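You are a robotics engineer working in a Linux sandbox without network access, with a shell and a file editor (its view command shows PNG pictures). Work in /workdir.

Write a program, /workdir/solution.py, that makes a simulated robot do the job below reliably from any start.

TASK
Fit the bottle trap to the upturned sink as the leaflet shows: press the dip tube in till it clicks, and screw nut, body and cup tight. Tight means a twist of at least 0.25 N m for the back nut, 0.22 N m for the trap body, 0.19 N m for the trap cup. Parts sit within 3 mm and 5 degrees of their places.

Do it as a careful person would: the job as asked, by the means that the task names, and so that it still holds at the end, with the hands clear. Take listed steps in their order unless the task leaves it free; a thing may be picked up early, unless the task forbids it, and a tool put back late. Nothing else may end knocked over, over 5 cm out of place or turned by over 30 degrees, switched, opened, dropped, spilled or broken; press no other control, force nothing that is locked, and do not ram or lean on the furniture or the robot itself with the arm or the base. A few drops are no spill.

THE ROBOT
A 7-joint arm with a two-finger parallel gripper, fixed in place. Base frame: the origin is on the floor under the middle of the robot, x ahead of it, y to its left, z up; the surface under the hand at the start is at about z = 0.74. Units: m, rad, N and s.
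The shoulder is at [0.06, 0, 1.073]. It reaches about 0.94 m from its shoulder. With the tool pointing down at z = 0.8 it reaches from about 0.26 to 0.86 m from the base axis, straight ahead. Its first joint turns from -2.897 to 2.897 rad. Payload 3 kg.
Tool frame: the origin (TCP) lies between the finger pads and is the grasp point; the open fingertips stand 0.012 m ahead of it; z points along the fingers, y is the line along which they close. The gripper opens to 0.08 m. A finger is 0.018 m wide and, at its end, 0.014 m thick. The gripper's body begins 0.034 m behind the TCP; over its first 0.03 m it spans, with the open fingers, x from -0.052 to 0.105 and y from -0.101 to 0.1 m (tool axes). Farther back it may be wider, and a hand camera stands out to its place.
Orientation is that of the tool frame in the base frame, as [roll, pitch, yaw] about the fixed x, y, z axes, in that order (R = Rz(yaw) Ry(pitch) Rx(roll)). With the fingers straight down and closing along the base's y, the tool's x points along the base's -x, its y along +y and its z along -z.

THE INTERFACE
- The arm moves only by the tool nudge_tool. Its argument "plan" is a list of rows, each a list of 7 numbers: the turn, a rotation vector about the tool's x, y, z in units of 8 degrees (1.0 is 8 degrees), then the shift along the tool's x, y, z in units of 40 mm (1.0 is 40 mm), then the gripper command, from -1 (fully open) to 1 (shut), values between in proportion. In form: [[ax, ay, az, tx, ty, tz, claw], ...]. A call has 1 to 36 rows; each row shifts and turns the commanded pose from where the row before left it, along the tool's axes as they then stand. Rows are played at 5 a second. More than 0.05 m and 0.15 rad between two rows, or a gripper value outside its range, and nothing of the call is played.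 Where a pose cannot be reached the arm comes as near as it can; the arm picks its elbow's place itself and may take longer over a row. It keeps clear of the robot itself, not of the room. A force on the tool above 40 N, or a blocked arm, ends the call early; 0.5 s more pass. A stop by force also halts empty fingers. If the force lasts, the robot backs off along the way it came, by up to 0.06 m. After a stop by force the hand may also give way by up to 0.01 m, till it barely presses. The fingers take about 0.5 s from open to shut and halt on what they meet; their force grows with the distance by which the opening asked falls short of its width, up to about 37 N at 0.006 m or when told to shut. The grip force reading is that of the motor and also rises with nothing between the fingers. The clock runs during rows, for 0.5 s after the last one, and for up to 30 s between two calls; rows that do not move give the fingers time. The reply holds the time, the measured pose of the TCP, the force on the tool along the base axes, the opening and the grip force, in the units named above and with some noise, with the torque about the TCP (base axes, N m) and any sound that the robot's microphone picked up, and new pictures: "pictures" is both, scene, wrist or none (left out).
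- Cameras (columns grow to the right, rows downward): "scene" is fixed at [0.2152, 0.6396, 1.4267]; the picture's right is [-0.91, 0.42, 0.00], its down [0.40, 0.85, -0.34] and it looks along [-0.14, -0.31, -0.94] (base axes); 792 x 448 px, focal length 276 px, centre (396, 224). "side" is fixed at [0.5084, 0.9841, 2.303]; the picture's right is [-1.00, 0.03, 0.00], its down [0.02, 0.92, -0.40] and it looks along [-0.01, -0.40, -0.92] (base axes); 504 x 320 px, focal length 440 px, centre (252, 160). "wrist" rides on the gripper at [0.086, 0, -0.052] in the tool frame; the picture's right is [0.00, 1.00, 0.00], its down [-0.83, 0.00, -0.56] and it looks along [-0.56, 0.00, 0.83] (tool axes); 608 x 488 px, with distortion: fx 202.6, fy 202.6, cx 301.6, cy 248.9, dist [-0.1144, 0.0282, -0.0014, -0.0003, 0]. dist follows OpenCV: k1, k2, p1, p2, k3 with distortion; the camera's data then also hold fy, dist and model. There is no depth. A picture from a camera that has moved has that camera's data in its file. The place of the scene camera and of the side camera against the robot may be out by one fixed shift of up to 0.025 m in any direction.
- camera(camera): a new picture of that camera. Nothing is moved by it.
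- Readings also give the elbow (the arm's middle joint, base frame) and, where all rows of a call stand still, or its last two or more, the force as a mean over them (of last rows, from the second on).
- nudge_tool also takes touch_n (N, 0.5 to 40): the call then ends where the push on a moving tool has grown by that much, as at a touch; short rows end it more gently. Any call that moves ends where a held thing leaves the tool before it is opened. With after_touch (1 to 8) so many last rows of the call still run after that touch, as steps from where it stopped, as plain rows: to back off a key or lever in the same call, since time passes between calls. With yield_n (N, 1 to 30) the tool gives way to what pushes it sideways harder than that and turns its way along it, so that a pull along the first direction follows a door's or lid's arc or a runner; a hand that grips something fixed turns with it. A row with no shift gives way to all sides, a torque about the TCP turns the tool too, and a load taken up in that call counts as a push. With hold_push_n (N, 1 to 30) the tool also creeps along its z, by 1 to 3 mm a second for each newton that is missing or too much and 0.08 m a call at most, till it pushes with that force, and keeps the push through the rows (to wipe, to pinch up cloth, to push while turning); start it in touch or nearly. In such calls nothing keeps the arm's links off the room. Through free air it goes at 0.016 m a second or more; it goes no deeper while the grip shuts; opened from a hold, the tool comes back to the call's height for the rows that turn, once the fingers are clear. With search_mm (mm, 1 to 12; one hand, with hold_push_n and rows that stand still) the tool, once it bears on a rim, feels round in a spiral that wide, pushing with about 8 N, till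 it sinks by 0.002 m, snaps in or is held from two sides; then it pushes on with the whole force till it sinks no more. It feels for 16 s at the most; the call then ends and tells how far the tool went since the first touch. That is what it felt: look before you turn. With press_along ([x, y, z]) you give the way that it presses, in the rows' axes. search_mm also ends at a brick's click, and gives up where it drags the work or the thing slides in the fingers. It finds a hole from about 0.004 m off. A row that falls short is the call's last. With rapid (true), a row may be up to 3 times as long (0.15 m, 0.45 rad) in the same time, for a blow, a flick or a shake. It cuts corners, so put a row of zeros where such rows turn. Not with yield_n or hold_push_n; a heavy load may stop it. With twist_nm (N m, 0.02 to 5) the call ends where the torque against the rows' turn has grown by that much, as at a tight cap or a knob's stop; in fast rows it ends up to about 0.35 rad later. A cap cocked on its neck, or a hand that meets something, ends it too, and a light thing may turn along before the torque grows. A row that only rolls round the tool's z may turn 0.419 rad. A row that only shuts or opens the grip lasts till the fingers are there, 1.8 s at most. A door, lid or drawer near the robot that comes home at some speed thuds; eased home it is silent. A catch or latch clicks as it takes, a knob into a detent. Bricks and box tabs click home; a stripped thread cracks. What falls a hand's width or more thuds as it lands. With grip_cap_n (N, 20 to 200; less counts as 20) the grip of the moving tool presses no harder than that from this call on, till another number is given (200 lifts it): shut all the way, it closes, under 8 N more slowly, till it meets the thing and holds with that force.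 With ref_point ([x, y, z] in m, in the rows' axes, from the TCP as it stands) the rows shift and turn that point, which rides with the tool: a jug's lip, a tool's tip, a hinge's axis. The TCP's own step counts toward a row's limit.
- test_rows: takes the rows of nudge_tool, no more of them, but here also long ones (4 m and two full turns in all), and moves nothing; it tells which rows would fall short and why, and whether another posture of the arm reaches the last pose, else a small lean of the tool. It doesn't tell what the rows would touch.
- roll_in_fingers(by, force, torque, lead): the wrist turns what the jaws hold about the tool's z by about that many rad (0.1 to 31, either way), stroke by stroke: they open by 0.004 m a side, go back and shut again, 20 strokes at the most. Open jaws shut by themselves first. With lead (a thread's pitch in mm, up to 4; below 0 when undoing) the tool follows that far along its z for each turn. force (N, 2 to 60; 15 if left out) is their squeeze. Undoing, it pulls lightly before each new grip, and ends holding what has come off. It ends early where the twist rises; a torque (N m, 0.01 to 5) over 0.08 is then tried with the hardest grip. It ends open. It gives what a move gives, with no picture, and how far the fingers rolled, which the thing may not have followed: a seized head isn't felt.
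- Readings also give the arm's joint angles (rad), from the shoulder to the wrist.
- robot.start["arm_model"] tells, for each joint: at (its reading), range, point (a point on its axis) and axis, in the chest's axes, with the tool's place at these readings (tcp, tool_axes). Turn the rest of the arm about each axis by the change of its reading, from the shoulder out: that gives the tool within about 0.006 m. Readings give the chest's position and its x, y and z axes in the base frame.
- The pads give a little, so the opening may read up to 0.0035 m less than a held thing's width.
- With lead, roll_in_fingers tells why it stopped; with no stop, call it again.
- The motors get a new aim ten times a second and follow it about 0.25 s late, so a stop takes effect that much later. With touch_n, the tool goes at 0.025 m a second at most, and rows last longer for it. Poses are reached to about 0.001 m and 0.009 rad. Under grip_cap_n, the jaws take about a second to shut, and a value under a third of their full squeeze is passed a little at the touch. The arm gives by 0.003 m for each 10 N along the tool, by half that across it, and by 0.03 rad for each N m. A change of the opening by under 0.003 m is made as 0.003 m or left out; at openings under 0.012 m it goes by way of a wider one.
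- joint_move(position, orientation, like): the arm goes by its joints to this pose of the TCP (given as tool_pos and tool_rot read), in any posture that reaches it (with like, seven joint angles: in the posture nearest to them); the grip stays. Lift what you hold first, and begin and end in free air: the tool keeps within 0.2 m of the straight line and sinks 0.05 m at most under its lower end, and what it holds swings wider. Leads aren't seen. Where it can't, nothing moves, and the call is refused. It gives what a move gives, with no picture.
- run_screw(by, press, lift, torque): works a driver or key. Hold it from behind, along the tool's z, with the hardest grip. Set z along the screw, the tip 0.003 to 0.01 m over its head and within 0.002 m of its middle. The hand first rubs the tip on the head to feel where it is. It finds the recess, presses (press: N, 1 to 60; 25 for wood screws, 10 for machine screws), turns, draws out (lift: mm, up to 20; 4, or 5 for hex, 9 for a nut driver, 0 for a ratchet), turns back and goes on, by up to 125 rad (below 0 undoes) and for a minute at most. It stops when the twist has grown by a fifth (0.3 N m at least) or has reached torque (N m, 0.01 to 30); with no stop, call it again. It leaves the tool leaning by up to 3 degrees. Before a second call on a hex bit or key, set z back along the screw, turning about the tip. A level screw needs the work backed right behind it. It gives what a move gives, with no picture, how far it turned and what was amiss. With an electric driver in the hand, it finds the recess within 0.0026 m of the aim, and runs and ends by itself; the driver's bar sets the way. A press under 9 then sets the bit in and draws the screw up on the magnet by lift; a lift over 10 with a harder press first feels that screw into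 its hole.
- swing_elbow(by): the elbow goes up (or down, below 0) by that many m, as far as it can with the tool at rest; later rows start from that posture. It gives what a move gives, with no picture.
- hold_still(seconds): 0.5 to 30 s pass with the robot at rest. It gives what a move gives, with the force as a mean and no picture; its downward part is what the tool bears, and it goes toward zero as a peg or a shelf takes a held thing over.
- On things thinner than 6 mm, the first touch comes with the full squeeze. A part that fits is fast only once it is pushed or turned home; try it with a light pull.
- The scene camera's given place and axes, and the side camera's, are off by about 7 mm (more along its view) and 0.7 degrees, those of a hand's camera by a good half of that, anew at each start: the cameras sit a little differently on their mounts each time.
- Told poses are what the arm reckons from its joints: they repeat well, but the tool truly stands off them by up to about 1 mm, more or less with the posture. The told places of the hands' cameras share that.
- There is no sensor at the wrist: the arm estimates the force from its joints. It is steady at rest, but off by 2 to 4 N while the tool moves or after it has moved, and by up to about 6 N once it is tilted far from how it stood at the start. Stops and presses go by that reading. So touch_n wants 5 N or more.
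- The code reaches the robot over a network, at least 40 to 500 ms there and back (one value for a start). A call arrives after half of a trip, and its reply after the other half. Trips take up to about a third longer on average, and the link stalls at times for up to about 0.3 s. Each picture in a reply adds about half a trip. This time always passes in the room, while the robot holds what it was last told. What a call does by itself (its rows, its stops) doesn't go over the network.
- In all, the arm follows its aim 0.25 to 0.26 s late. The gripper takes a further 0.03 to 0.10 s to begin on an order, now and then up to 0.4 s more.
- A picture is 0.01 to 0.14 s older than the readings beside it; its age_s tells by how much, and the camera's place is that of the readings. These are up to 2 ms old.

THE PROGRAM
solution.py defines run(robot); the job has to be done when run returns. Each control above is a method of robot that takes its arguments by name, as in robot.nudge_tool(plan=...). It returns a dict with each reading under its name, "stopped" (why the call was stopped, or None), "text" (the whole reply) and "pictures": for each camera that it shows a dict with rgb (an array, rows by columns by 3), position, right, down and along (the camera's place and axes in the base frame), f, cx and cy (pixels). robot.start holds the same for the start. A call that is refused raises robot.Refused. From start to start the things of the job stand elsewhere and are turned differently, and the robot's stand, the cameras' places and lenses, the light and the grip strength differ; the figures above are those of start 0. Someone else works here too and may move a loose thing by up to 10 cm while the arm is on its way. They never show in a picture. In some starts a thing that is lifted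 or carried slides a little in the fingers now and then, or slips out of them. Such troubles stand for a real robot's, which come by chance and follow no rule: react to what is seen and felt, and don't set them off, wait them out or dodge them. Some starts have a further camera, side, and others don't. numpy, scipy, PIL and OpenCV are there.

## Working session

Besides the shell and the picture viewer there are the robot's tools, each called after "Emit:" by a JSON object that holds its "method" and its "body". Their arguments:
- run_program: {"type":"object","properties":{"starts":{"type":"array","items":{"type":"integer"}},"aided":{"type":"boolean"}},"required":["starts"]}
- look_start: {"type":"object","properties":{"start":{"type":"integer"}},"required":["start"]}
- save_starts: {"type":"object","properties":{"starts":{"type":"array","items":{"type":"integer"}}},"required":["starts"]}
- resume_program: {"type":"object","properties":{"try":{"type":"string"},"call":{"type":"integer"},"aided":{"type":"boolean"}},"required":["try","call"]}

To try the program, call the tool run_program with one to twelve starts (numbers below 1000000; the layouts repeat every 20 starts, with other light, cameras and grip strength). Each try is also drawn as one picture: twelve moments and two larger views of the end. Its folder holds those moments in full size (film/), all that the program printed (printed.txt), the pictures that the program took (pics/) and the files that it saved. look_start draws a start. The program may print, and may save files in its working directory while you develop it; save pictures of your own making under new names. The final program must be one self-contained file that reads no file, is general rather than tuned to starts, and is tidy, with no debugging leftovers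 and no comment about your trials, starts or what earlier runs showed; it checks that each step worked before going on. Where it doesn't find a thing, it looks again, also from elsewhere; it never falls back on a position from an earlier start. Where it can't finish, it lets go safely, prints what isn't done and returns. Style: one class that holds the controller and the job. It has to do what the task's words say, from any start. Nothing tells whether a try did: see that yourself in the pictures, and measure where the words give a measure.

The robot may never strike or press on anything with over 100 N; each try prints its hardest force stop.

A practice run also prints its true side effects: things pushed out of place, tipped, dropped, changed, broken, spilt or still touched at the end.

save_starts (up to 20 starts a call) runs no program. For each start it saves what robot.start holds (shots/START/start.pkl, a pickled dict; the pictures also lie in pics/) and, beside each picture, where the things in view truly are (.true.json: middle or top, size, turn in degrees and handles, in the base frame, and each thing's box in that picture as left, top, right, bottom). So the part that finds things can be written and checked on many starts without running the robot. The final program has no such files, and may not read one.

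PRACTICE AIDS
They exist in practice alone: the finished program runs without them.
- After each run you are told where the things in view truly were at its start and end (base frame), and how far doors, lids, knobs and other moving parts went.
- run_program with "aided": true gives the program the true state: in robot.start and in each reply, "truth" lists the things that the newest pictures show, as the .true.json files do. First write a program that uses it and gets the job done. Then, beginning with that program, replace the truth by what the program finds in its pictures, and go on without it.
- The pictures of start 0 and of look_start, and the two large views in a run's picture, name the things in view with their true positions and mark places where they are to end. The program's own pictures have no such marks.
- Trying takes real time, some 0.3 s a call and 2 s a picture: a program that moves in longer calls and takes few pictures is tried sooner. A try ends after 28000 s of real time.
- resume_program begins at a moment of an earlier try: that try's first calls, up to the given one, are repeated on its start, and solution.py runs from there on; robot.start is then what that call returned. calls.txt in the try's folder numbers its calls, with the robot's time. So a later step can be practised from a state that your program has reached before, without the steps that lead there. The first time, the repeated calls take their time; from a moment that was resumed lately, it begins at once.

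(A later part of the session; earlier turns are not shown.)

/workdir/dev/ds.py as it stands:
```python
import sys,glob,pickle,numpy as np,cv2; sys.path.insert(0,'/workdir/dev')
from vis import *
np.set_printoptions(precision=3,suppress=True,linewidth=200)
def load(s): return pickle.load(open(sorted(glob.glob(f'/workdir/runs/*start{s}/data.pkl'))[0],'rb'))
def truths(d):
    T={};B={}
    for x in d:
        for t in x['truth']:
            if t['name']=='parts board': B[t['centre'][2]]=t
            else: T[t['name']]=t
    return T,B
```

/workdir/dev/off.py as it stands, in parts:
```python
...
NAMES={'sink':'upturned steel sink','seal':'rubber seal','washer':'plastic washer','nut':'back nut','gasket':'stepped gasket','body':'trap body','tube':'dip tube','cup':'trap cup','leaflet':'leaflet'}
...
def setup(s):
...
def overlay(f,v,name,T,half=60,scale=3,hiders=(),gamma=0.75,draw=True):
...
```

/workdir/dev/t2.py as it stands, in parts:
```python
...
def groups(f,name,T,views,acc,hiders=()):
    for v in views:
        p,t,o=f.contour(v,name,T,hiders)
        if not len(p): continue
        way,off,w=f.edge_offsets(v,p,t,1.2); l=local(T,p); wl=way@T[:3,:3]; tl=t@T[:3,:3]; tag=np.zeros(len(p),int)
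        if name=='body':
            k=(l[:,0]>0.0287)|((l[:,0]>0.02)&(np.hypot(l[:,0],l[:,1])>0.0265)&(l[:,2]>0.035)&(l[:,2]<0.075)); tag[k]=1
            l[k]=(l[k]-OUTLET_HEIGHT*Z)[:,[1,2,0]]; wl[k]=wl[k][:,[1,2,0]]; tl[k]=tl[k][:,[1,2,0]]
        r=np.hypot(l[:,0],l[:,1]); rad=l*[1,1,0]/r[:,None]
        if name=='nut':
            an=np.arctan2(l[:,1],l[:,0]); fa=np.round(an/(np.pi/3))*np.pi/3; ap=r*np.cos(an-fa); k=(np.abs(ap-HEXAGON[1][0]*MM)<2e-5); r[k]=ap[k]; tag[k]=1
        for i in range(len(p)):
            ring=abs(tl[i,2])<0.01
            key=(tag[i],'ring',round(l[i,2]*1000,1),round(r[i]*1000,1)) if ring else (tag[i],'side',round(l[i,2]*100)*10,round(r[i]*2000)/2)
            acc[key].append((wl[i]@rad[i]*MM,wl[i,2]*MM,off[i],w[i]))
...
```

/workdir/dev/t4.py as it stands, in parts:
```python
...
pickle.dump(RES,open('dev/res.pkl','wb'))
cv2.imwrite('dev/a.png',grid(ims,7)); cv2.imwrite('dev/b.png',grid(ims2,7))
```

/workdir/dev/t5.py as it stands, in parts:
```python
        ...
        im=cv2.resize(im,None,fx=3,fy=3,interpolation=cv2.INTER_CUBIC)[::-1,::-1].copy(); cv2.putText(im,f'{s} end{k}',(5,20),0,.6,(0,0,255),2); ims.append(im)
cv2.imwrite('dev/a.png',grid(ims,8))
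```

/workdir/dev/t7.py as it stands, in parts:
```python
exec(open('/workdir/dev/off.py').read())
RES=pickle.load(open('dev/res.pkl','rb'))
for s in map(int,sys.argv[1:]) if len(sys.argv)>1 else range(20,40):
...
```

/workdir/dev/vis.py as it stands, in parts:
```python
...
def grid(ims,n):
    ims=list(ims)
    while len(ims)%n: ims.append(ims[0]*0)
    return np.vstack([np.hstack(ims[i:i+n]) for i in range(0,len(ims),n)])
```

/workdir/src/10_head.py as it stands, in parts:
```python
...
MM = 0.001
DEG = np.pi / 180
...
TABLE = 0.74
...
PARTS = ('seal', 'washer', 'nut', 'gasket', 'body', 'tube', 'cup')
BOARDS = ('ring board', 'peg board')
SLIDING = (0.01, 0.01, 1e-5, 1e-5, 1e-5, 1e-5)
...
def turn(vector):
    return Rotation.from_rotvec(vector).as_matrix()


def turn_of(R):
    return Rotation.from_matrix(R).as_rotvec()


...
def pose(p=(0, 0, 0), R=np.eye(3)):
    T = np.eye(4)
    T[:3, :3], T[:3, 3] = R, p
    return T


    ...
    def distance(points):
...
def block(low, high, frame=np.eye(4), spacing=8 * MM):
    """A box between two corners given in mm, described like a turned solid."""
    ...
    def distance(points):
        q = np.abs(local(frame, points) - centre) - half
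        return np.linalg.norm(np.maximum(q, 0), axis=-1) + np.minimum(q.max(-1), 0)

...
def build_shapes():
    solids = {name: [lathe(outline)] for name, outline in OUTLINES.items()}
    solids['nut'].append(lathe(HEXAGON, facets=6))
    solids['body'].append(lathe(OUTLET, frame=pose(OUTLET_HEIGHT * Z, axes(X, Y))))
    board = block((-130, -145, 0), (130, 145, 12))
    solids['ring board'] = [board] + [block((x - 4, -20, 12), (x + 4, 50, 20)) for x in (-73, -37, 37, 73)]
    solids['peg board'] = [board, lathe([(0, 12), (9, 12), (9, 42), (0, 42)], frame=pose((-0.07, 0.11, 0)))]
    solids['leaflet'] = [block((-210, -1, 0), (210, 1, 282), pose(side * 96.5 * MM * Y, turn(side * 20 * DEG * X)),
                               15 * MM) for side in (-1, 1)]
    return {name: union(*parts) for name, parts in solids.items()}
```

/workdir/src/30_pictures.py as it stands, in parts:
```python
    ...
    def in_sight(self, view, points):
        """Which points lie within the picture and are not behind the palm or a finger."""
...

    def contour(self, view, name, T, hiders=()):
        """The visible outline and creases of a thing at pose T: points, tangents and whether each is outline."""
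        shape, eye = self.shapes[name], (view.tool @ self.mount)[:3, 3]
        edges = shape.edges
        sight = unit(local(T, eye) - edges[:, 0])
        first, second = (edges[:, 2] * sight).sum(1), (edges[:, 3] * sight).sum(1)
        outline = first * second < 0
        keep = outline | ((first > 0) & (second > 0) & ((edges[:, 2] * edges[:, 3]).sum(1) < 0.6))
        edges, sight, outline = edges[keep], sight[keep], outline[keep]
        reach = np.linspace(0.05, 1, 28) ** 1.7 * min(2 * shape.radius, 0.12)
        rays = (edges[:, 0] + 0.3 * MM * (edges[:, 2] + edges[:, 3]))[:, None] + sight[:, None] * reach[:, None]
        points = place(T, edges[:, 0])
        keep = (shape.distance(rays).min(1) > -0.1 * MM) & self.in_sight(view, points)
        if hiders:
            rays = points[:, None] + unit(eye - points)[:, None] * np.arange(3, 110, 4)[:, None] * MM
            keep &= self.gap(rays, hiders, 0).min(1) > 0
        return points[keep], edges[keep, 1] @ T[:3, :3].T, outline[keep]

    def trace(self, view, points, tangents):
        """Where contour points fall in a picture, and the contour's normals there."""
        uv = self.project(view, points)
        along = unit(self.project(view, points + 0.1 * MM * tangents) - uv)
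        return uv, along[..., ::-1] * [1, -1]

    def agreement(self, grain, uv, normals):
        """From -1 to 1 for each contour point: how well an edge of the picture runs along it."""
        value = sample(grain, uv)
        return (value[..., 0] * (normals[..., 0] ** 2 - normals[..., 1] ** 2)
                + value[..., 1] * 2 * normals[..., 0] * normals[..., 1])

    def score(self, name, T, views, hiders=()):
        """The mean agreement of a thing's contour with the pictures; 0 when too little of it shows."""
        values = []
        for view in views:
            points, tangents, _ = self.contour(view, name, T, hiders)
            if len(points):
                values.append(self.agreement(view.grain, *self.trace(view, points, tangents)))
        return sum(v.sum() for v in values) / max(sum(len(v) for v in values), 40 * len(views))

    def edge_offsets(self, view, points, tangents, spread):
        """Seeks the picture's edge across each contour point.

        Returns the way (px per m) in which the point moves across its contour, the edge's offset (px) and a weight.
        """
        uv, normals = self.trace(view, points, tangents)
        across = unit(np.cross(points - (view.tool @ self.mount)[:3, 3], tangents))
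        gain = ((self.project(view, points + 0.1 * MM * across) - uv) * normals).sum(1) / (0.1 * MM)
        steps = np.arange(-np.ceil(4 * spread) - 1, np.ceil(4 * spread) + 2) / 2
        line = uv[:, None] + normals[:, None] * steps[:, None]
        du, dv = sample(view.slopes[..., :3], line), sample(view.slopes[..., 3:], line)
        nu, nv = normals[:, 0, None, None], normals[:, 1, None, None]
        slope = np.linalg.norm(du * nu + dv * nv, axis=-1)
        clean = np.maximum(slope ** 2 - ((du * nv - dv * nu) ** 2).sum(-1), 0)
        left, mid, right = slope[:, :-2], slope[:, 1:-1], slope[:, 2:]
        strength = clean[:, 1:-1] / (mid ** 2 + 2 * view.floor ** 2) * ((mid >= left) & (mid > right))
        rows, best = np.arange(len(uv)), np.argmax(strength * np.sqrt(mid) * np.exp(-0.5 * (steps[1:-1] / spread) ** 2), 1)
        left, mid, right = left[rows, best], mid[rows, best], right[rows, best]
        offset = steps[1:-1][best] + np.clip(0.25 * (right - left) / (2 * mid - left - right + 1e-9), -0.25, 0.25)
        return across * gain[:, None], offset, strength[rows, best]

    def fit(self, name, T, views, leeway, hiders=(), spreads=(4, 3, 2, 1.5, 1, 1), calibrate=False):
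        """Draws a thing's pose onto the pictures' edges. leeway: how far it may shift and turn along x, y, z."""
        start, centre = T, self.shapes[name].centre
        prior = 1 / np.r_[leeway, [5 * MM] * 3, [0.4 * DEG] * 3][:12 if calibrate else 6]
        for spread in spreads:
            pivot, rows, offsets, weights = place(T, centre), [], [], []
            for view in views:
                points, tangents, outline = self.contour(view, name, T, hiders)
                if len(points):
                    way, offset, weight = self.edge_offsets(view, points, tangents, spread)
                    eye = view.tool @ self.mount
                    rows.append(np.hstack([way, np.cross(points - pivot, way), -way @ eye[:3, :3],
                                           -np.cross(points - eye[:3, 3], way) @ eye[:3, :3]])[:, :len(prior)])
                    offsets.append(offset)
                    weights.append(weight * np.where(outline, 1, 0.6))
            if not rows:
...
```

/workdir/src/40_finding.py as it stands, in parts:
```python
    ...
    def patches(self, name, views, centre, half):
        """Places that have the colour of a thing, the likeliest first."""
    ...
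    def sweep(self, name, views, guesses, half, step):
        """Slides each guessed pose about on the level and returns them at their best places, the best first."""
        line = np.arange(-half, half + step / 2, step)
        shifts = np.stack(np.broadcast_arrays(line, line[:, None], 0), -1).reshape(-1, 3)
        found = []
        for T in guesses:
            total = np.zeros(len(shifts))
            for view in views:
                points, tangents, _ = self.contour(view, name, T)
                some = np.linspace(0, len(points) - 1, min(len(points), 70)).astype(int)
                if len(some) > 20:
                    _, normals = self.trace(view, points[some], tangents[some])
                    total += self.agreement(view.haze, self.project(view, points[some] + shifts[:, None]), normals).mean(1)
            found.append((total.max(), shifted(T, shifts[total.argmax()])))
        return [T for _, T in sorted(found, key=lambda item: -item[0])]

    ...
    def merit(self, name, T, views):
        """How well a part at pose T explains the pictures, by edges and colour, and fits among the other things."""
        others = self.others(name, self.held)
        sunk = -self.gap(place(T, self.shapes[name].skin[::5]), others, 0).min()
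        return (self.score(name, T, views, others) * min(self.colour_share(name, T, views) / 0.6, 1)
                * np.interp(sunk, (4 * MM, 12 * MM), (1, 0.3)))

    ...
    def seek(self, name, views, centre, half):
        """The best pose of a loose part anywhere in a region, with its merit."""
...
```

```bash
cd /workdir; cat > dev/t8.py <<'E'
exec(open('/workdir/dev/off.py').read())
RES=pickle.load(open('dev/res.pkl','rb')); ims=[]
for s in (20,22,27,35):
    f,V,d=setup(s); T,B=truths(d); f.mount=RES[s]['mount']; t=T['leaflet']; L=pose([*t['centre'][:2],TABLE],turn(Z*t['yaw']*DEG))
    for v in V['over'][:2]:
        ims.append(overlay(f,v,'leaflet',L,half=130,scale=1.7))
cv2.imwrite('dev/a.png',grid(ims,4))
ims=[]
for s,n in ((21,'body'),(22,'body'),(28,'body'),(21,'tube'),(23,'tube'),(25,'tube'),(32,'tube'),(33,'tube')):
    f,V,d=setup(s); T,B=truths(d); f.mount=RES[s]['mount']; t=T['leaflet']; vs=V['board'][-2:]
    f.things={k:RES[s][k] for k in ('sink',)+BOARDS+(('body','cup') if n=='tube' else ())}; f.things['leaflet']=pose([*t['centre'][:2],TABLE],turn(Z*t['yaw']*DEG))
    m,P=f.seek(n,vs,f.things['peg board'][:3,3],0.27); sp=f.patches(n,vs,f.things['peg board'][:3,3],0.27)
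    print(s,n,m,'true merit',f.merit(n,RES[s][n],vs),'patch dists',(np.linalg.norm(sp[:10,:2]-T[NAMES[n]]['centre'][:2],axis=1)*1000).round())
    ims.append(overlay(f,vs[0],n,P,half=110,scale=2))
cv2.imwrite('dev/b.png',grid(ims,4))
E
python3 dev/t8.py
```

```text
21 body 0.8193560230521302 true merit 0.5238672943857926 patch dists [  1. 148. 455. 268. 350. 293. 456. 245. 157.]
22 body 0.7276878133263228 true merit 0.511414286468142 patch dists [ 17. 260. 261. 143. 316. 236. 145. 388.]
28 body 0.5026424026720763 true merit 0.5590676351660838 patch dists [  4. 199. 357. 292. 188. 234. 140. 424. 418.]
21 tube 0.5027916249008657 true merit 0.3962184693592159 patch dists [ 23.  19.  46.  77. 209. 218. 259. 135. 101.  95.]
23 tube 0.49761216126573926 true merit 0.3025497370398087 patch dists [219.  42.  42. 142. 150. 224. 261. 151. 130. 294.]
25 tube 0.7189830913077585 true merit 0.650266879009747 patch dists [ 74. 186.  65. 139. 127.  20. 399. 345. 418. 353.]
32 tube 0.32918375694313645 true merit 0.6920037728440259 patch dists [214. 166. 279. 199. 238. 418.  24. 142. 139.  32.]
33 tube 0.7765740011263949 true merit 0.5803014565214113 patch dists [155.  29.  25.  82. 208. 145. 102. 224. 248. 275.]
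```

View /workdir/dev/a.png

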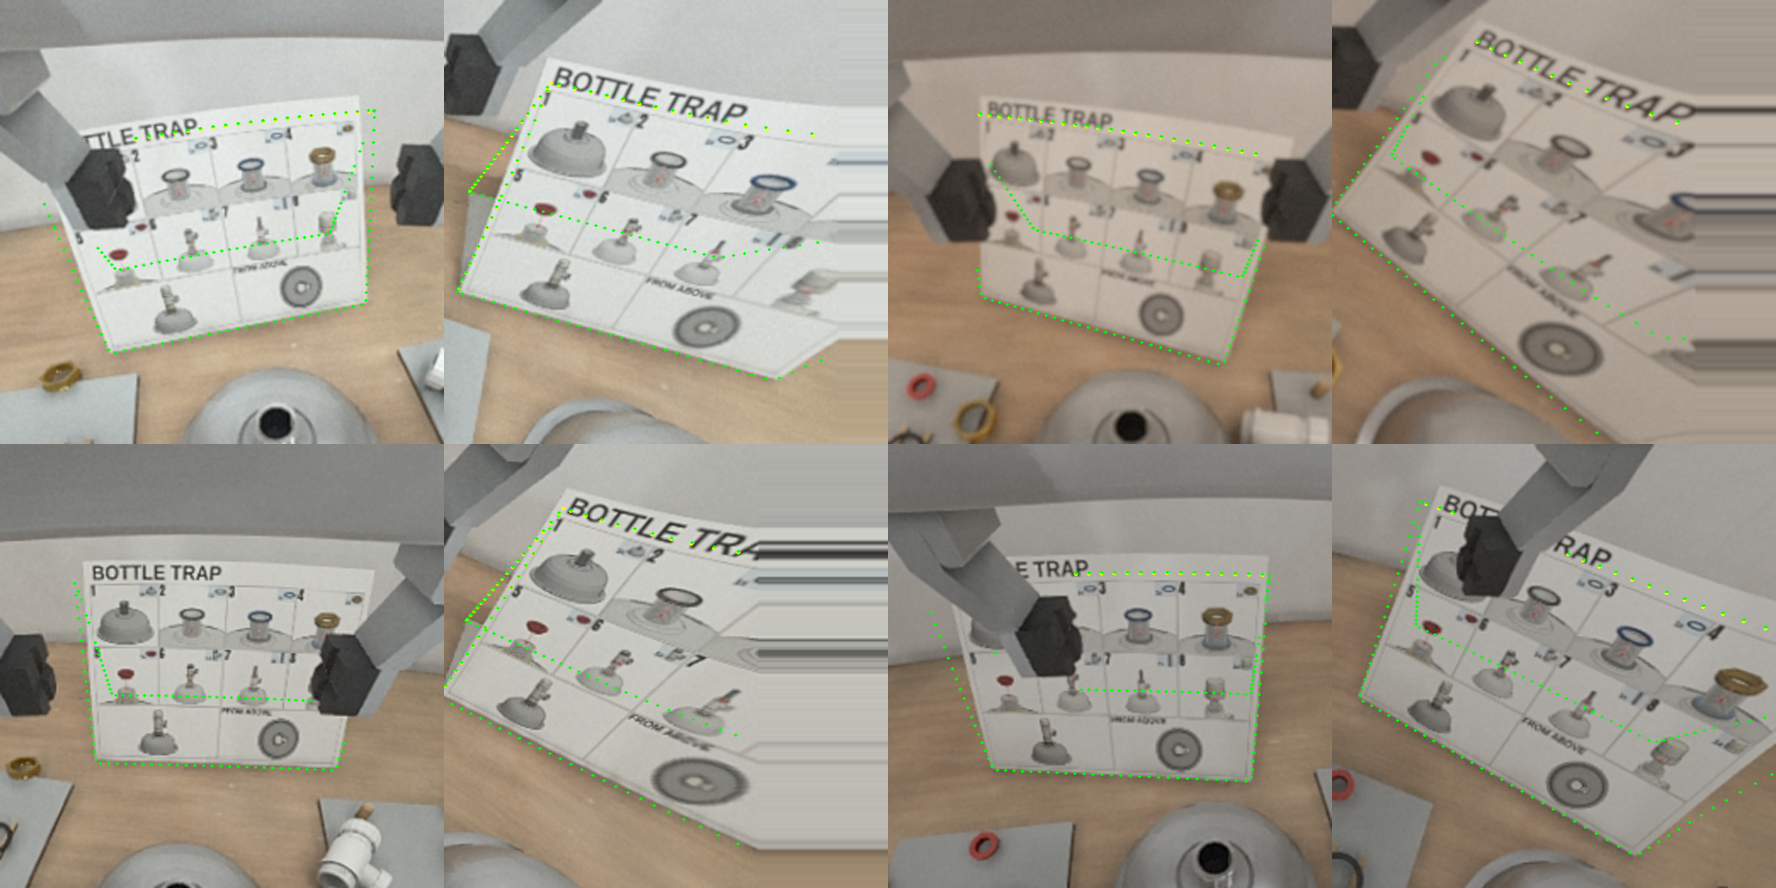

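View /workdir/dev/b.png

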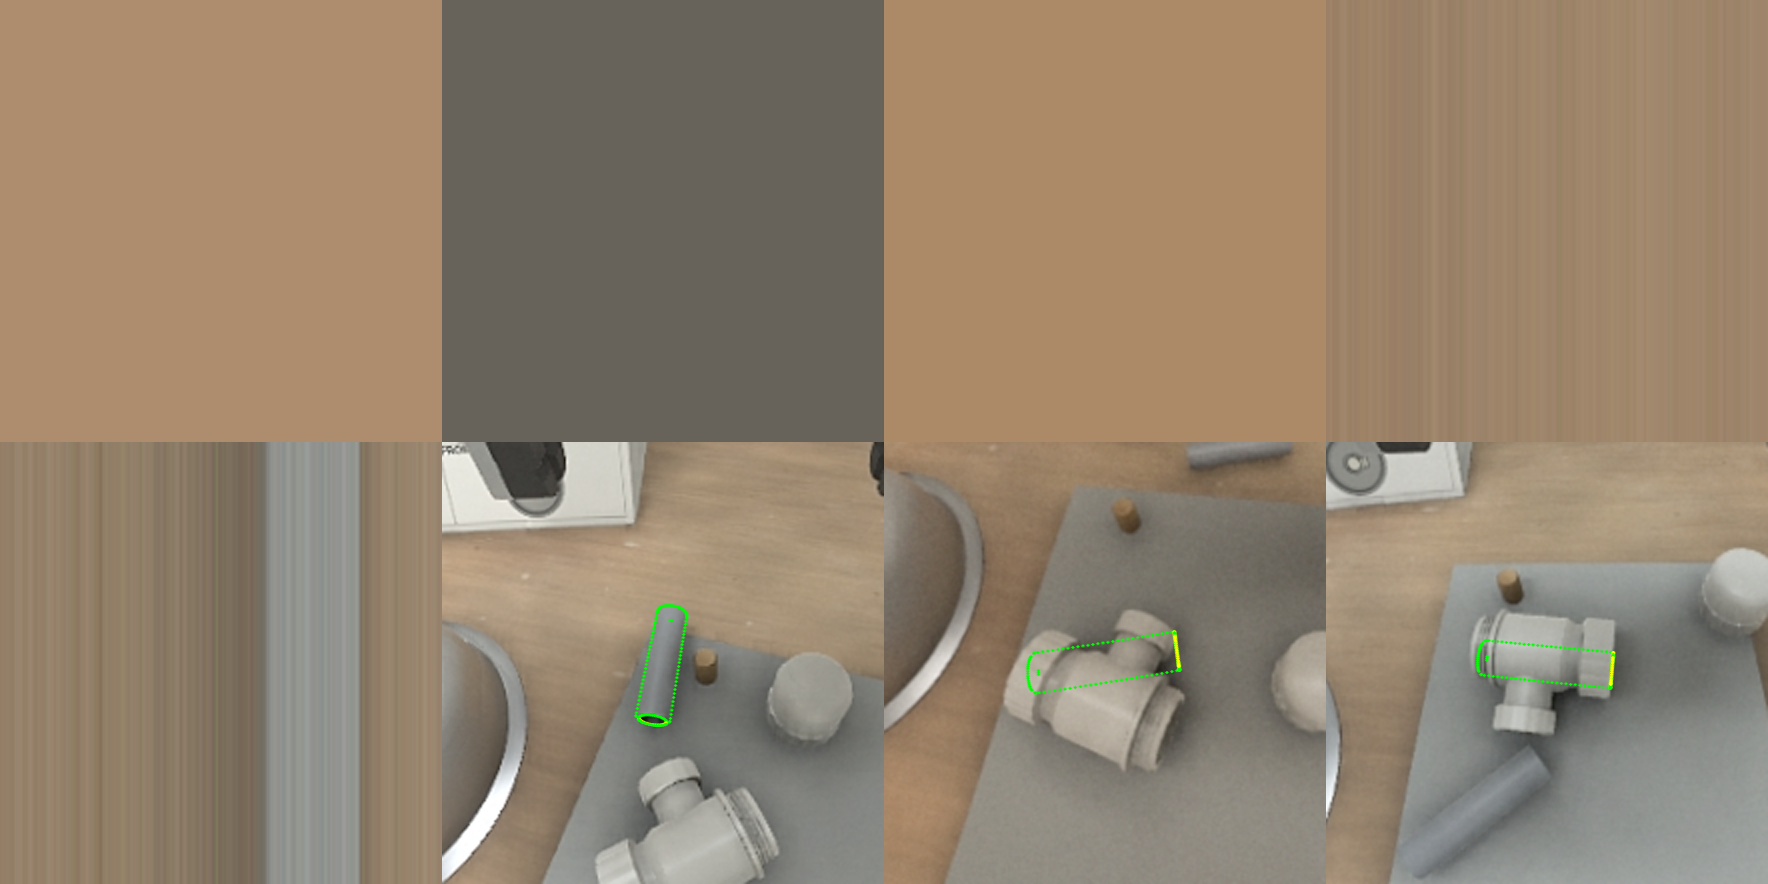

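```bash
cd /workdir; python3 - <<'E'
s=open('src/10_head.py').read()
a=s.index("    solids['leaflet']"); b=s.index("    return {name: union")
s=s[:a]+"""    card = block((-210, 0, 0), (210, 2, 274), pose(-96.5 * MM * Y, turn(-15 * DEG * X)), 15 * MM)
    prop = block((-205, -40, 0), (205, 0, 220), pose(96.5 * MM * Y, turn(24 * DEG * X)), 15 * MM)
    prop.edges = prop.edges[:0]
    solids['leaflet'] = [card, prop]
"""+s[b:]
open('src/10_head.py','w').write(s)
s=open('src/30_pictures.py').read()
s=s.replace('''    def contour(self, view, name, T, hiders=()):
        """The visible outline and creases of a thing at pose T: points, tangents and whether each is outline."""
''','''    def contour(self, view, name, T, hiders=()):
        """The visible outline and creases of a thing at pose T.

        Returns points, tangents, whether each is outline, and how many there would be with nothing in the way.
        """
''')
s=s.replace("""        keep = (shape.distance(rays).min(1) > -0.1 * MM) & self.in_sight(view, points)
""","""        clear = shape.distance(rays).min(1) > -0.1 * MM
        keep = clear & self.in_sight(view, points)
""")
s=s.replace("edges[keep, 1] @ T[:3, :3].T, outline[keep]","edges[keep, 1] @ T[:3, :3].T, outline[keep], clear.sum()")
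a=s.index("    def score("); b=s.index("    def edge_offsets")
s=s[:a]+'''    def score(self, name, T, views, hiders=(), showing=0.75):
        """The mean agreement of a thing's contour with the pictures, less where under a given share of it shows."""
        total = seen = whole = 0
        for view in views:
            points, tangents, _, count = self.contour(view, name, T, hiders)
            seen, whole = seen + len(points), whole + count
            if len(points):
                total += self.agreement(view.grain, *self.trace(view, points, tangents)).sum()
        return total / max(seen, showing * whole, 30)

'''+s[b:]
s=s.replace("points, tangents, outline = self.contour","points, tangents, outline, _ = self.contour")
open('src/30_pictures.py','w').write(s)
s=open('src/40_finding.py').read()
s=s.replace("points, tangents, _ = self.contour(view, name, T)","points, tangents, _, count = self.contour(view, name, T)").replace("if len(some) > 20:","if len(points) > 0.3 * count:")
open('src/40_finding.py','w').write(s)
E
sed -i 's/p,t,o=f.contour/p,t,o,_=f.contour/' dev/off.py dev/t2.py
cat > dev/t8.py <<'E'
exec(open('/workdir/dev/off.py').read())
RES=pickle.load(open('dev/res.pkl','rb')); ims=[]
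for s in (20,22,27,35,28,30,33,38):
    f,V,d=setup(s); T,B=truths(d); f.mount=RES[s]['mount']; t=T['leaflet']; L=pose([*t['centre'][:2],TABLE],turn(Z*t['yaw']*DEG))
    Q=f.fit('leaflet',L,V['over']+V['first'],[0.01,0.01,0.005,0.1,0.1,0.02],spreads=(6,4,3,2,1.5,1,1)); D=np.linalg.inv(L)@Q
    print(D[:3,3]*1000,turn_of(D[:3,:3])/DEG,f.score('leaflet',L,V['over']),f.score('leaflet',Q,V['over']))
    ims.append(overlay(f,V['over'][s%2],'leaflet',Q,half=130,scale=1.5))
cv2.imwrite('dev/a.png',grid(ims,4))
E
python3 dev/t8.py
```

```text
[  0.59  -4.11 -18.29] [-13.55  -0.01   0.38] 0.4246922382615326 0.7740784216108958
[  1.12   0.19 -10.76] [-9.28  0.51  0.74] 0.3259186410512481 0.5812850437521758
[  0.69  -3.36 -16.65] [-14.23  -0.12  -0.62] 0.47923968340869244 0.7269893058021909
[ -1.65  -4.22 -21.22] [-14.47   0.41  -0.2 ] 0.36979236703691115 0.842749094692273
[  0.32  -0.69 -18.37] [-11.84  -0.42  -0.03] 0.5124325416975468 0.7943413074149859
[  0.19  -2.18 -18.28] [-14.3    0.04   0.19] 0.31782823342665095 0.7563852931775342
[ -3.47  -2.68 -19.  ] [-14.65   0.31   0.74] 0.4178543671556212 0.8066070299729189
[  0.95  -1.58 -18.99] [-13.    -0.04   0.11] 0.5400865634454299 0.8513715022561587
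```

View /workdir/dev/a.png

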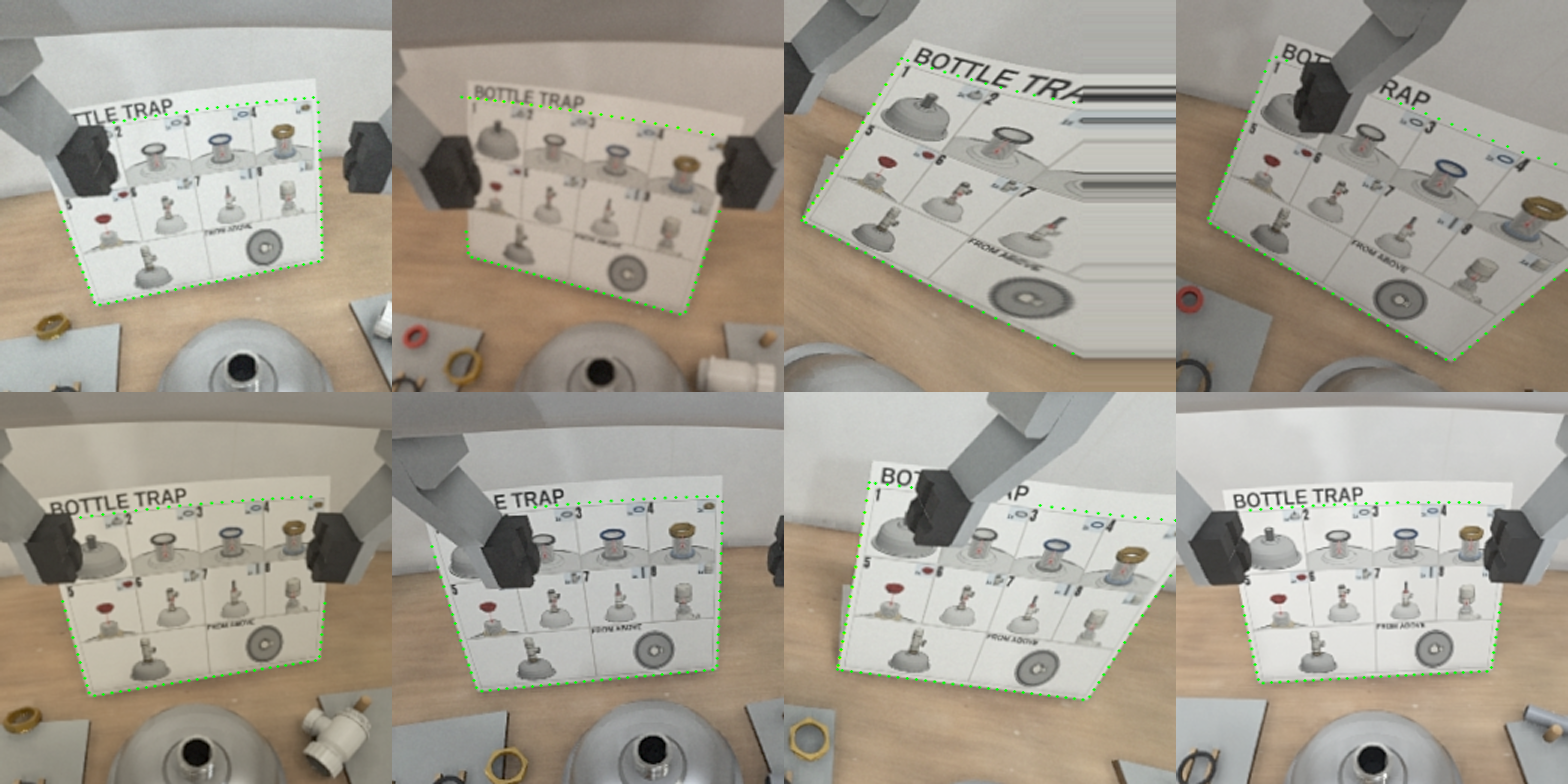

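```bash
cd /workdir; python3 - <<'E'
s=open('src/10_head.py').read()
a=s.index("    card = block"); b=s.index("    prop.edges")
s=s[:a]+"""    card = block((-210, 0, 0), (210, 2, 322), pose(-96 * MM * Y, turn(-35 * DEG * X)), 15 * MM)
    prop = block((-205, 40, 0), (205, 97, 180), spacing=20 * MM)
"""+s[b:]
open('src/10_head.py','w').write(s)
E
python3 dev/t8.py; python3 dev/t7.py
```

```text
[ 0.88 -2.08 13.4 ] [ 5.84 -0.04  0.31] 0.46881170462306626 0.7102321728021753
[5.26 3.96 6.14] [ 3.36 -2.12 -1.08] 0.44494599396547474 0.5948108244729191
[ -0.44 -11.    -1.19] [-10.8    0.59   0.19] 0.47883013122889156 0.5886897328441046
[-1.45 -2.35 11.92] [ 5.12  0.25 -0.24] 0.4601026157879589 0.7397903139797934
[-5.73  4.76 -2.36] [1.27 3.49 2.51] 0.5066405084555945 0.6045153118562373
[ 0.02  0.09 13.92] [5.33 0.02 0.2 ] 0.49010266647266293 0.7017563684446012
[-2.84  0.06 13.07] [5.07 0.2  0.46] 0.6148332185408588 0.798554788835443
[  2.06 -10.89  -3.68] [-12.02  -1.48  -0.92] 0.5603387877765711 0.6630803940818626
20 sink 0.77 e7 | rin 0.57 e1 | peg 0.58 e0 | leaf 0.49 e6/0 | gasket 0.97 e2/3 | washer 0.94 e2/0 | nut 0.73 e2/1 | seal 0.87 e2/2 | body 0.56 e2/-0 | cup 0.61 e2/3 | tube 0.83 e2/22 t 3 11
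21 sink 0.63 e3 | rin 0.63 e1 | peg 0.78 e0 | leaf 0.57 e3/-0 | gasket 0.97 e2/2 | washer 0.94 e2/1 | nut 0.73 e2/-0 | seal 0.86 e1/2 | body 0.46 e2/-0 | cup 0.75 e2/0 | tube 0.37 e4/9 t 4 13
22 sink 0.64 e4 | rin 0.55 e1 | peg 0.62 e0 | leaf 0.48 e6/0 | gasket 0.93 e3/14 | washer 0.93 e1/1 | nut 0.81 e2/174 | seal 0.88 e2/1 | body 0.42 e6/-4 | cup 0.63 e2/1 | tube 0.42 e1/-3 t 3 13
23 sink 0.74 e1 | rin 0.55 e1 | peg 0.67 e0 | leaf 0.42 e3/1 | gasket 0.94 e2/3 | washer 0.90 e1/1 | nut 0.65 e2/-1 | seal 0.86 e1/1 | body 0.64 e1/-1 | cup 0.67 e2/1 | tube 0.38 e258/-0 t 4 6
24 sink 0.59 e2 | rin 0.60 e0 | peg 0.74 e0 | leaf 0.54 e4/-0 | gasket 0.94 e1/2 | washer 0.93 e1/1 | nut 0.73 e1/-1 | seal 0.86 e2/5 | body 0.60 e1/-0 | cup 0.61 e2/2 | tube 0.57 e3/-0 t 4 7
25 sink 0.73 e4 | rin 0.56 e1 | peg 0.72 e0 | leaf 0.60 e3/1 | gasket 0.98 e1/3 | washer 0.95 e1/1 | nut 0.79 e2/2 | seal 0.86 e1/1 | body 0.66 e1/-1 | cup 0.66 e1/0 | tube 0.71 e3/-1 t 4 8
26 sink 0.76 e0 | rin 0.58 e1 | peg 0.70 e1 | leaf 0.50 e1/-0 | gasket 0.96 e1/8 | washer 0.95 e1/1 | nut 0.79 e1/2 | seal 0.85 e2/3 | body 0.59 e2/-0 | cup 0.70 e2/1 | tube 0.72 e4/0 t 4 11
27 sink 0.66 e6 | rin 0.68 e0 | peg 0.57 e0 | leaf 0.55 e6/-0 | gasket 0.93 e1/2 | washer 0.95 e1/0 | nut 0.77 e2/-1 | seal 0.88 e2/1 | body 0.62 e1/-0 | cup 0.73 e1/1 | tube 0.67 e2/2 t 4 5
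28 sink 0.80 e4 | rin 0.61 e1 | peg 0.69 e0 | leaf 0.51 e3/0 | gasket 0.98 e2/3 | washer 0.95 e2/1 | nut 0.73 e1/1 | seal 0.89 e1/1 | body 0.50 e3/0 | cup 0.73 e1/1 | tube 0.50 e1/1 t 3 12
29 sink 0.69 e0 | rin 0.63 e0 | peg 0.62 e0 | leaf 0.49 e6/-1 | gasket 0.95 e2/1 | washer 0.95 e3/1 | nut 0.82 e2/2 | seal 0.89 e2/4 | body 0.66 e2/-1 | cup 0.66 e2/3 | tube 0.55 e2/0 t 3 5
30 sink 0.77 e4 | rin 0.59 e0 | peg 0.64 e0 | leaf 0.49 e7/0 | gasket 0.92 e2/2 | washer 0.94 e2/1 | nut 0.77 e1/-1 | seal 0.88 e1/2 | body 0.65 e2/-1 | cup 0.70 e1/2 | tube 0.50 e1/1 t 3 5
31 sink 0.81 e6 | rin 0.62 e1 | peg 0.71 e0 | leaf 0.57 e4/-0 | gasket 0.98 e2/2 | washer 0.96 e2/1 | nut 0.79 e2/-1 | seal 0.87 e1/4 | body 0.55 e1/0 | cup 0.80 e2/1 | tube 0.64 e3/1 t 3 11
32 sink 0.74 e2 | rin 0.56 e1 | peg 0.73 e0 | leaf 0.47 e5/0 | gasket 0.97 e1/1 | washer 0.93 e2/1 | nut 0.77 e2/6 | seal 0.87 e1/2 | body 0.52 e2/-1 | cup 0.62 e2/2 | tube 0.31 e132/1 t 3 11
33 sink 0.67 e5 | rin 0.61 e0 | peg 0.79 e1 | leaf 0.62 e4/0 | gasket 0.97 e2/3 | washer 0.94 e1/1 | nut 0.83 e3/2 | seal 0.88 e1/2 | body 0.62 e2/1 | cup 0.66 e3/1 | tube 0.55 e1/0 t 3 5
34 sink 0.71 e8 | rin 0.59 e1 | peg 0.62 e0 | leaf 0.54 e7/0 | gasket 0.98 e2/2 | washer 0.95 e2/1 | nut 0.81 e1/2 | seal 0.89 e2/3 | body 0.63 e1/-1 | cup 0.74 e1/1 | tube 0.75 e1/1 t 3 4
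35 sink 0.59 e3 | rin 0.62 e2 | peg 0.70 e0 | leaf 0.54 e6/-0 | gasket 0.95 e0/1 | washer 0.95 e1/3 | nut 0.77 e3/-1 | seal 0.87 e1/3 | body 0.58 e1/1 | cup 0.72 e1/1 | tube 0.63 e2/2 t 3 10
36 sink 0.82 e1 | rin 0.58 e1 | peg 0.69 e0 | leaf 0.55 e4/-0 | gasket 0.97 e1/3 | washer 0.95 e1/1 | nut 0.82 e1/2 | seal 0.89 e1/2 | body 0.46 e2/-1 | cup 0.67 e4/1 | tube 0.49 e2/-0 t 3 12
37 sink 0.68 e5 | rin 0.59 e1 | peg 0.59 e1 | leaf 0.55 e7/0 | gasket 0.90 e3/173 | washer 0.96 e4/5 | nut 0.81 e3/177 | seal 0.86 e3/5 | body 0.56 e3/1 | cup 0.70 e3/1 | tube 0.63 e4/-3 t 4 11
38 sink 0.77 e5 | rin 0.65 e0 | peg 0.71 e0 | leaf 0.56 e6/-0 | gasket 0.96 e1/4 | washer 0.95 e0/1 | nut 0.83 e1/178 | seal 0.91 e1/1 | body 0.64 e1/-0 | cup 0.73 e1/1 | tube 0.57 e1/-1 t 4 6
39 sink 0.76 e1 | rin 0.59 e0 | peg 0.63 e0 | leaf 0.53 e3/2 | gasket 0.91 e1/3 | washer 0.94 e1/1 | nut 0.82 e3/6 | seal 0.89 e1/1 | body 0.55 e1/-0 | cup 0.71 e1/2 | tube 0.46 e5/9 t 4 13
```

```bash
cd /workdir; sed -i 's/(210, 2, 322), pose(-96 \* MM \* Y, turn(-35 \* DEG \* X))/(210, 2, 305), pose(-96 * MM * Y, turn(-30 * DEG * X))/' src/10_head.py; grep -l twist_nm dev/e*.py; cat dev/e17.py; echo ------; cat dev/e12.py | head -60; echo -----; cat dev/e6.py | head -50
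```

```text
dev/e10.py
dev/e13.py
dev/e17.py
dev/e6.py
dev/e9.py
def run(robot):
    b=Base(robot); k=Kin(robot.start); b.claw=1; name='dip tube'
    def T():
        t={t['name']:t for t in robot.camera(camera='scene')['truth']}; return [(t[n]['centre'],t[n]['yaw'],t[n]['tilt']) for n in ('trap cup','trap body','upturned steel sink') if n in t]
    b.move(b.p+Z*0.0005,step=0.001); b.brief('rel')
    for i in range(3):
        b.move(b.p+Z*0.0012,step=0.001); b.brief('pull'); b.tell(name)
    b.grip(0.05); b.move(b.p-b.R[:,2]*0.04); b.move(b.p+Z*0.06); b.tell(name); name='trap cup'
    top=np.array([0.429,0.228,0.957]); c=np.array([0.855,0.025,0.752]); R=down(0)
    b.grip(0.076); jmove(b,k,np.array([0.8,0.03,0.95]),R); b.move(c+Z*0.09,R); b.brief('above'); b.tell(name,'c0')
    b.move(c+Z*0.033,R,step=0.005); b.brief('at'); b.grip(0); b.brief('grip'); b.tell(name,'c1')
    b.move(c+[-0.01,0,0.08],R); b.move(c+[-0.1,0,0.3],R); R=down(np.radians(30+100)); b.move(top+Z*0.09,R); t=b.tell(name,'c2')
    d=top-t['centre']; d[2]=0; b.move(b.p+d-Z*0.045,R,step=0.01); b.tell(name,'c3')
    b.move(b.p-Z*0.03,R,step=0.001,touch_n=5); b.brief('on'); b.tell(name,'c4')
    c=b.p.copy()
    for i in range(12):
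        r=b.call('nudge_tool',plan=[[0,0,0,0,0,0,1]]*3+[[0,0,2.0,0,0,0,1]]*12,hold_push_n=10,twist_nm=0.4); b.brief('turn'); print(T())
        if r['stopped']: break
        z=b.p[2]
        b.grip(0.066)
        back=b.r['joint angles'][6]-(-2.0); n=int(np.ceil(back/0.41))
        b.call('nudge_tool',plan=[[0,0,-back/n/np.radians(8),0,0,0,b.claw]]*n); b.move([c[0],c[1],z],frame(-Z,b.R[:,0])); b.grip(0)
    for i in range(20):
        r=b.call('nudge_tool',plan=[[0,0,0.3,0,0,0,1]]*1+[[0,0,0,0,0,0,1]]*3,hold_push_n=16); print(r['tool_rot'][2],r['ft_torque'][2],T(),r.get('heard'))
        if r['ft_torque'][2]>1.1: break
    b.grip(0.07); b.move(b.p+[0,0,0.05]); b.tell(name,'c5')
------
def run(robot):
    b=Base(robot); k=Kin(robot.start); b.claw=1-2*0.024/0.08
    sink=np.array([0.429,0.227,0.874]); R=down(np.radians(30))
    for f in (8,12,16,20,25):
        b.call('nudge_tool',plan=[[0,0,0,0,0,0,b.claw]]*6,hold_push_n=f); b.brief('press'); b.tell('stepped gasket')
    b.move(sink+[0,0,0.05],R); b.tell('stepped gasket','g2')
    b.move(sink+[0,0,0.12],R); b.grip(0.07)
    c=np.array([0.700,0.087,0.752]); R=down(np.radians(0))
    b.move(c+[0,0,0.25],R);b.move(c+[0,0,0.14],R); b.tell('trap body','b0')
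    b.move(c+[0,0,0.0965],R,step=0.005); b.brief('at'); b.grip(0); b.brief('grip'); b.tell('trap body','b1')
    b.move(c+[0,0,0.26],R); b.move(sink+[0,0,0.14],R); b.move(sink+[0,0,0.115],R); t=b.tell('trap body','b2')
    y=np.radians(t['yaw']); o=np.array(t['centre'])-0.0135*np.array([np.cos(y),np.sin(y),0]); print(o)
    s=np.array(b.tell('stepped gasket')['centre'])
    d=s-o; d[2]=0
    b.move(b.p+d,R);b.tell('trap body')
    b.move(b.p-[0,0,0.045],R,step=0.001,touch_n=5); b.brief('on'); b.tell('trap body','b3'); b.tell('stepped gasket'); b.tell('upturned steel sink')
    b.call('nudge_tool',plan=[[0,0,0,0,0,0,b.claw]]*6,hold_push_n=8); b.brief('press'); b.tell('trap body','b4'); b.tell('stepped gasket')
-----
def run(robot):
    b=Base(robot); b.claw=1; name='back nut'
    R=b.R
    for i in range(3):
        b.call('nudge_tool',plan=[[0,0,1.0,0,0,0,1]]*6,hold_push_n=5,twist_nm=0.3); b.brief('turn'); b.tell(name)
    b.tell('upturned steel sink')
    for i in range(4):
        r=b.call('roll_in_fingers',by=10,lead=2.0,torque=0.35,force=20); b.brief('roll'); b.tell(name,'n%d'%i); b.tell('upturned steel sink')
        print({k:v for k,v in r.items() if k not in('text','pictures','truth')} if i==0 else '')
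```

```bash
cd /workdir; cut -c1-260 runs/025_start13/printed.txt | tail -45
```

```text
ik [ 0.0279  0.7304  0.0188  1.2998 -0.0139  1.1116  0.0479] 0.0
got [0.038, 0.728, 0.005, 1.306, -0.007, 1.108, 0.045]
above t 563.7 p [0.8546, 0.0261, 0.8426] rot [3.136, -0.002, 3.141] F [-1.0, 1.5, 0.9] T [-0.27, -0.01, -0.09] op 0.0755 0.1 q7 0.031 
    trap cup ([0.855, 0.025, 0.778], [0.058, 0.058, 0.053], 'yaw', -68.0, 'tilt', 0, 'in tool', array([-0.0005, -0.0015,  0.0646]))
at t 566.9 p [0.8547, 0.0247, 0.7849] rot [-3.138, -0.002, -3.141] F [-0.3, 0.2, -0.2] T [-0.04, 0.04, 0.04] op 0.0755 0.1 q7 0.033 
grip t 568.3 p [0.8547, 0.0247, 0.7851] rot [-3.138, -0.002, -3.141] F [-0.3, 0.2, -0.1] T [-0.04, 0.05, 0.05] op 0.0563 26.5 q7 0.033 ['mean force: [-0.3, 0.15, -0.08]']
    trap cup ([0.855, 0.025, 0.778], [0.058, 0.058, 0.053], 'yaw', -68.0, 'tilt', 0, 'in tool', array([-0.0003,  0.0003,  0.0071]))
    trap cup ([0.428, 0.228, 1.04], [0.058, 0.058, 0.053], 'yaw', 62.0, 'tilt', 0, 'in tool', array([-0.0003,  0.0009,  0.0069]))
    trap cup ([0.429, 0.228, 0.995], [0.058, 0.058, 0.053], 'yaw', 62.0, 'tilt', 0, 'in tool', array([-0.0004,  0.0007,  0.0067]))
stopped stopped in row 18: the force on the tool changed by as much as was asked; the commanded pose now lies on the row's line, as far along as the tool got
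on t 581.5 p [0.4294, 0.228, 0.9852] rot [3.14, -0.006, -0.871] F [-0.1, -0.6, 1.7] T [0.12, 0.09, 0.03] op 0.056 26.4 q7 -1.773 ["stopped in row 18: the force on the tool changed by as much as was asked; the commanded pose now lies on the row's line, as far a
    trap cup ([0.429, 0.228, 0.979], [0.058, 0.058, 0.053], 'yaw', 62.0, 'tilt', 0, 'in tool', array([-0.0003,  0.0003,  0.0062]))
turn t 585.2 p [0.4295, 0.2289, 0.9834] rot [-3.14, 0.002, 2.068] F [-6.7, 0.4, 8.3] T [-0.04, 0.03, 0.06] op 0.056 27.1 q7 1.473 
[([0.429, 0.228, 0.977], -130.0, 0), ([0.417, 0.234, 0.909], 153.0, 0), ([0.429, 0.228, 0.807], -76.0, 0)]
turn t 594.8 p [0.4293, 0.2287, 0.9817] rot [3.138, 0.004, 2.187] F [-0.4, -1.7, 6.3] T [-0.13, 0.21, -0.13] op 0.0566 26.7 q7 1.379 
[([0.429, 0.228, 0.975], 38.0, 0), ([0.417, 0.235, 0.909], 153.0, 0), ([0.429, 0.228, 0.807], -76.0, 0)]
turn t 604.8 p [0.4294, 0.2287, 0.9799] rot [3.138, -0.002, 2.22] F [-2.5, 3.4, 9.5] T [-0.05, 0.01, -0.13] op 0.0557 26.8 q7 1.356 
[([0.429, 0.228, 0.974], -154.0, 0), ([0.417, 0.234, 0.909], 153.0, 0), ([0.429, 0.228, 0.807], -76.0, 0)]
turn t 614.3 p [0.4296, 0.2281, 0.9782] rot [3.138, 0.0, 2.219] F [-0.3, -1.5, 10.0] T [-0.01, 0.22, 0.07] op 0.0563 27.3 q7 1.368 
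[([0.429, 0.228, 0.972], 14.0, 0), ([0.417, 0.235, 0.909], 153.0, 0), ([0.429, 0.228, 0.807], -76.0, 0)]
turn t 624.2 p [0.4295, 0.2282, 0.9773] rot [3.136, 0.002, 2.238] F [-0.8, 1.9, 9.4] T [-0.06, -0.05, 0.04] op 0.0566 26.8 q7 1.353 
[([0.429, 0.228, 0.97], -178.0, 0), ([0.417, 0.234, 0.909], 153.0, 0), ([0.429, 0.228, 0.807], -76.0, 0)]
turn t 633.2 p [0.4293, 0.2283, 0.9757] rot [-3.14, 0.007, -2.805] F [0.1, 0.3, 0.4] T [-0.11, 0.17, -0.17] op 0.055 26.1 q7 0.152 ['stopped in row 12: the torque grew by the amount asked; the commanded pose is now the measured one']
[([0.429, 0.228, 0.97], 64.0, 0), ([0.418, 0.236, 0.909], 147.0, 0), ([0.429, 0.228, 0.807], -76.0, 0)]
-2.831 0.21 [([0.429, 0.228, 0.969], 63.0, 0), ([0.418, 0.236, 0.909], 147.0, 0), ([0.429, 0.228, 0.807], -76.0, 0)] None
-2.875 0.29 [([0.429, 0.228, 0.969], 60.0, 0), ([0.418, 0.236, 0.909], 147.0, 0), ([0.429, 0.228, 0.807], -76.0, 0)] None
-2.913 0.29 [([0.429, 0.228, 0.969], 58.0, 0), ([0.418, 0.236, 0.909], 147.0, 0), ([0.429, 0.228, 0.807], -76.0, 0)] None
-2.953 0.23 [([0.429, 0.228, 0.969], 56.0, 0), ([0.418, 0.236, 0.909], 147.0, 0), ([0.429, 0.228, 0.807], -76.0, 0)] None
-2.985 0.61 [([0.429, 0.228, 0.969], 56.0, 0), ([0.418, 0.236, 0.909], 147.0, 0), ([0.429, 0.228, 0.807], -76.0, 0)] None
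-3.026 0.76 [([0.429, 0.228, 0.969], 56.0, 0), ([0.418, 0.236, 0.909], 147.0, 0), ([0.429, 0.228, 0.807], -76.0, 0)] None
-3.061 0.82 [([0.429, 0.228, 0.969], 56.0, 0), ([0.418, 0.236, 0.909], 147.0, 0), ([0.429, 0.228, 0.807], -76.0, 0)] None
-3.107 0.74 [([0.429, 0.228, 0.969], 56.0, 0), ([0.418, 0.236, 0.909], 147.0, 0), ([0.429, 0.228, 0.807], -76.0, 0)] None
3.124 0.52 [([0.429, 0.228, 0.969], 56.0, 0), ([0.418, 0.236, 0.909], 147.0, 0), ([0.429, 0.228, 0.807], -76.0, 0)] None
3.088 0.67 [([0.429, 0.228, 0.969], 56.0, 0), ([0.418, 0.236, 0.909], 147.0, 0), ([0.429, 0.228, 0.807], -76.0, 0)] None
3.046 0.63 [([0.429, 0.228, 0.969], 56.0, 0), ([0.418, 0.236, 0.909], 147.0, 0), ([0.429, 0.228, 0.807], -76.0, 0)] None
2.998 0.5 [([0.429, 0.228, 0.969], 56.0, 0), ([0.418, 0.236, 0.909], 147.0, 0), ([0.429, 0.228, 0.807], -76.0, 0)] None
2.958 0.49 [([0.429, 0.228, 0.969], 56.0, 0), ([0.418, 0.236, 0.909], 147.0, 0), ([0.429, 0.228, 0.807], -76.0, 0)] None
2.913 0.35 [([0.429, 0.228, 0.969], 56.0, 0), ([0.418, 0.236, 0.909], 147.0, 0), ([0.429, 0.228, 0.807], -76.0, 0)] None
2.866 0.23 [([0.429, 0.228, 0.969], 56.0, 0), ([0.418, 0.236, 0.909], 147.0, 0), ([0.429, 0.228, 0.807], -77.0, 0)] None
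2.831 0.55 [([0.429, 0.228, 0.969], 56.0, 0), ([0.418, 0.236, 0.909], 147.0, 0), ([0.429, 0.228, 0.807], -77.0, 0)] None
2.794 0.81 [([0.429, 0.228, 0.969], 56.0, 0), ([0.418, 0.236, 0.909], 147.0, 0), ([0.429, 0.228, 0.807], -77.0, 0)] None
2.768 1.06 [([0.429, 0.229, 0.969], 56.0, 0), ([0.418, 0.236, 0.909], 147.0, 0), ([0.429, 0.228, 0.807], -77.0, 0)] None
2.721 1.03 [([0.429, 0.229, 0.969], 56.0, 0), ([0.418, 0.236, 0.909], 147.0, 0), ([0.429, 0.229, 0.807], -77.0, 0)] None
2.679 1.11 [([0.429, 0.229, 0.969], 56.0, 0), ([0.417, 0.236, 0.909], 147.0, 0), ([0.429, 0.229, 0.807], -77.0, 0)] None
    trap cup ([0.429, 0.229, 0.969], [0.058, 0.058, 0.053], 'yaw', 56.0, 'tilt', 0, 'in tool', array([0.0011, 0.0002, 0.0453]))
```

```bash
cd /workdir; for d in runs/00[5-9]* runs/01[0-3]*; do echo $d $(ls $d/*.png 2>/dev/null | xargs -n1 basename 2>/dev/null | tr '\n' ' '); done
```

```text
runs/005_start13 film.png p0.png pe.png pg0.png pg1.png pl.png pn.png po.png pt.png r0.png re.png rg0.png rg1.png rg2.png rl.png rn.png ro.png rt.png
runs/006_start13 film.png g0.png g1.png g2.png g3.png l0.png l1.png l2.png l3.png w0.png w1.png w2.png w3.png
runs/007_start13 bo.png film.png n1.png p2.png po.png r1.png r2.png rn.png ro.png
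runs/008_start13 film.png n0.png n1.png n2.png n3.png
runs/009_start13 film.png r2.png r50.png r54.png r58.png r62.png rn.png ro.png
runs/010_start13 film.png r0.png r1.png r2.png r3.png r4.png r5.png r6.png r7.png
runs/011_start13 bo.png film.png n1.png n2.png p2.png po.png r0.png r1.png r2.png r3.png r7.png
runs/012_start13 film.png n2.png
runs/013_start13 b0.png b1.png b2.png b3.png b4.png b5.png b6.png film.png g1.png g2.png so.png
```

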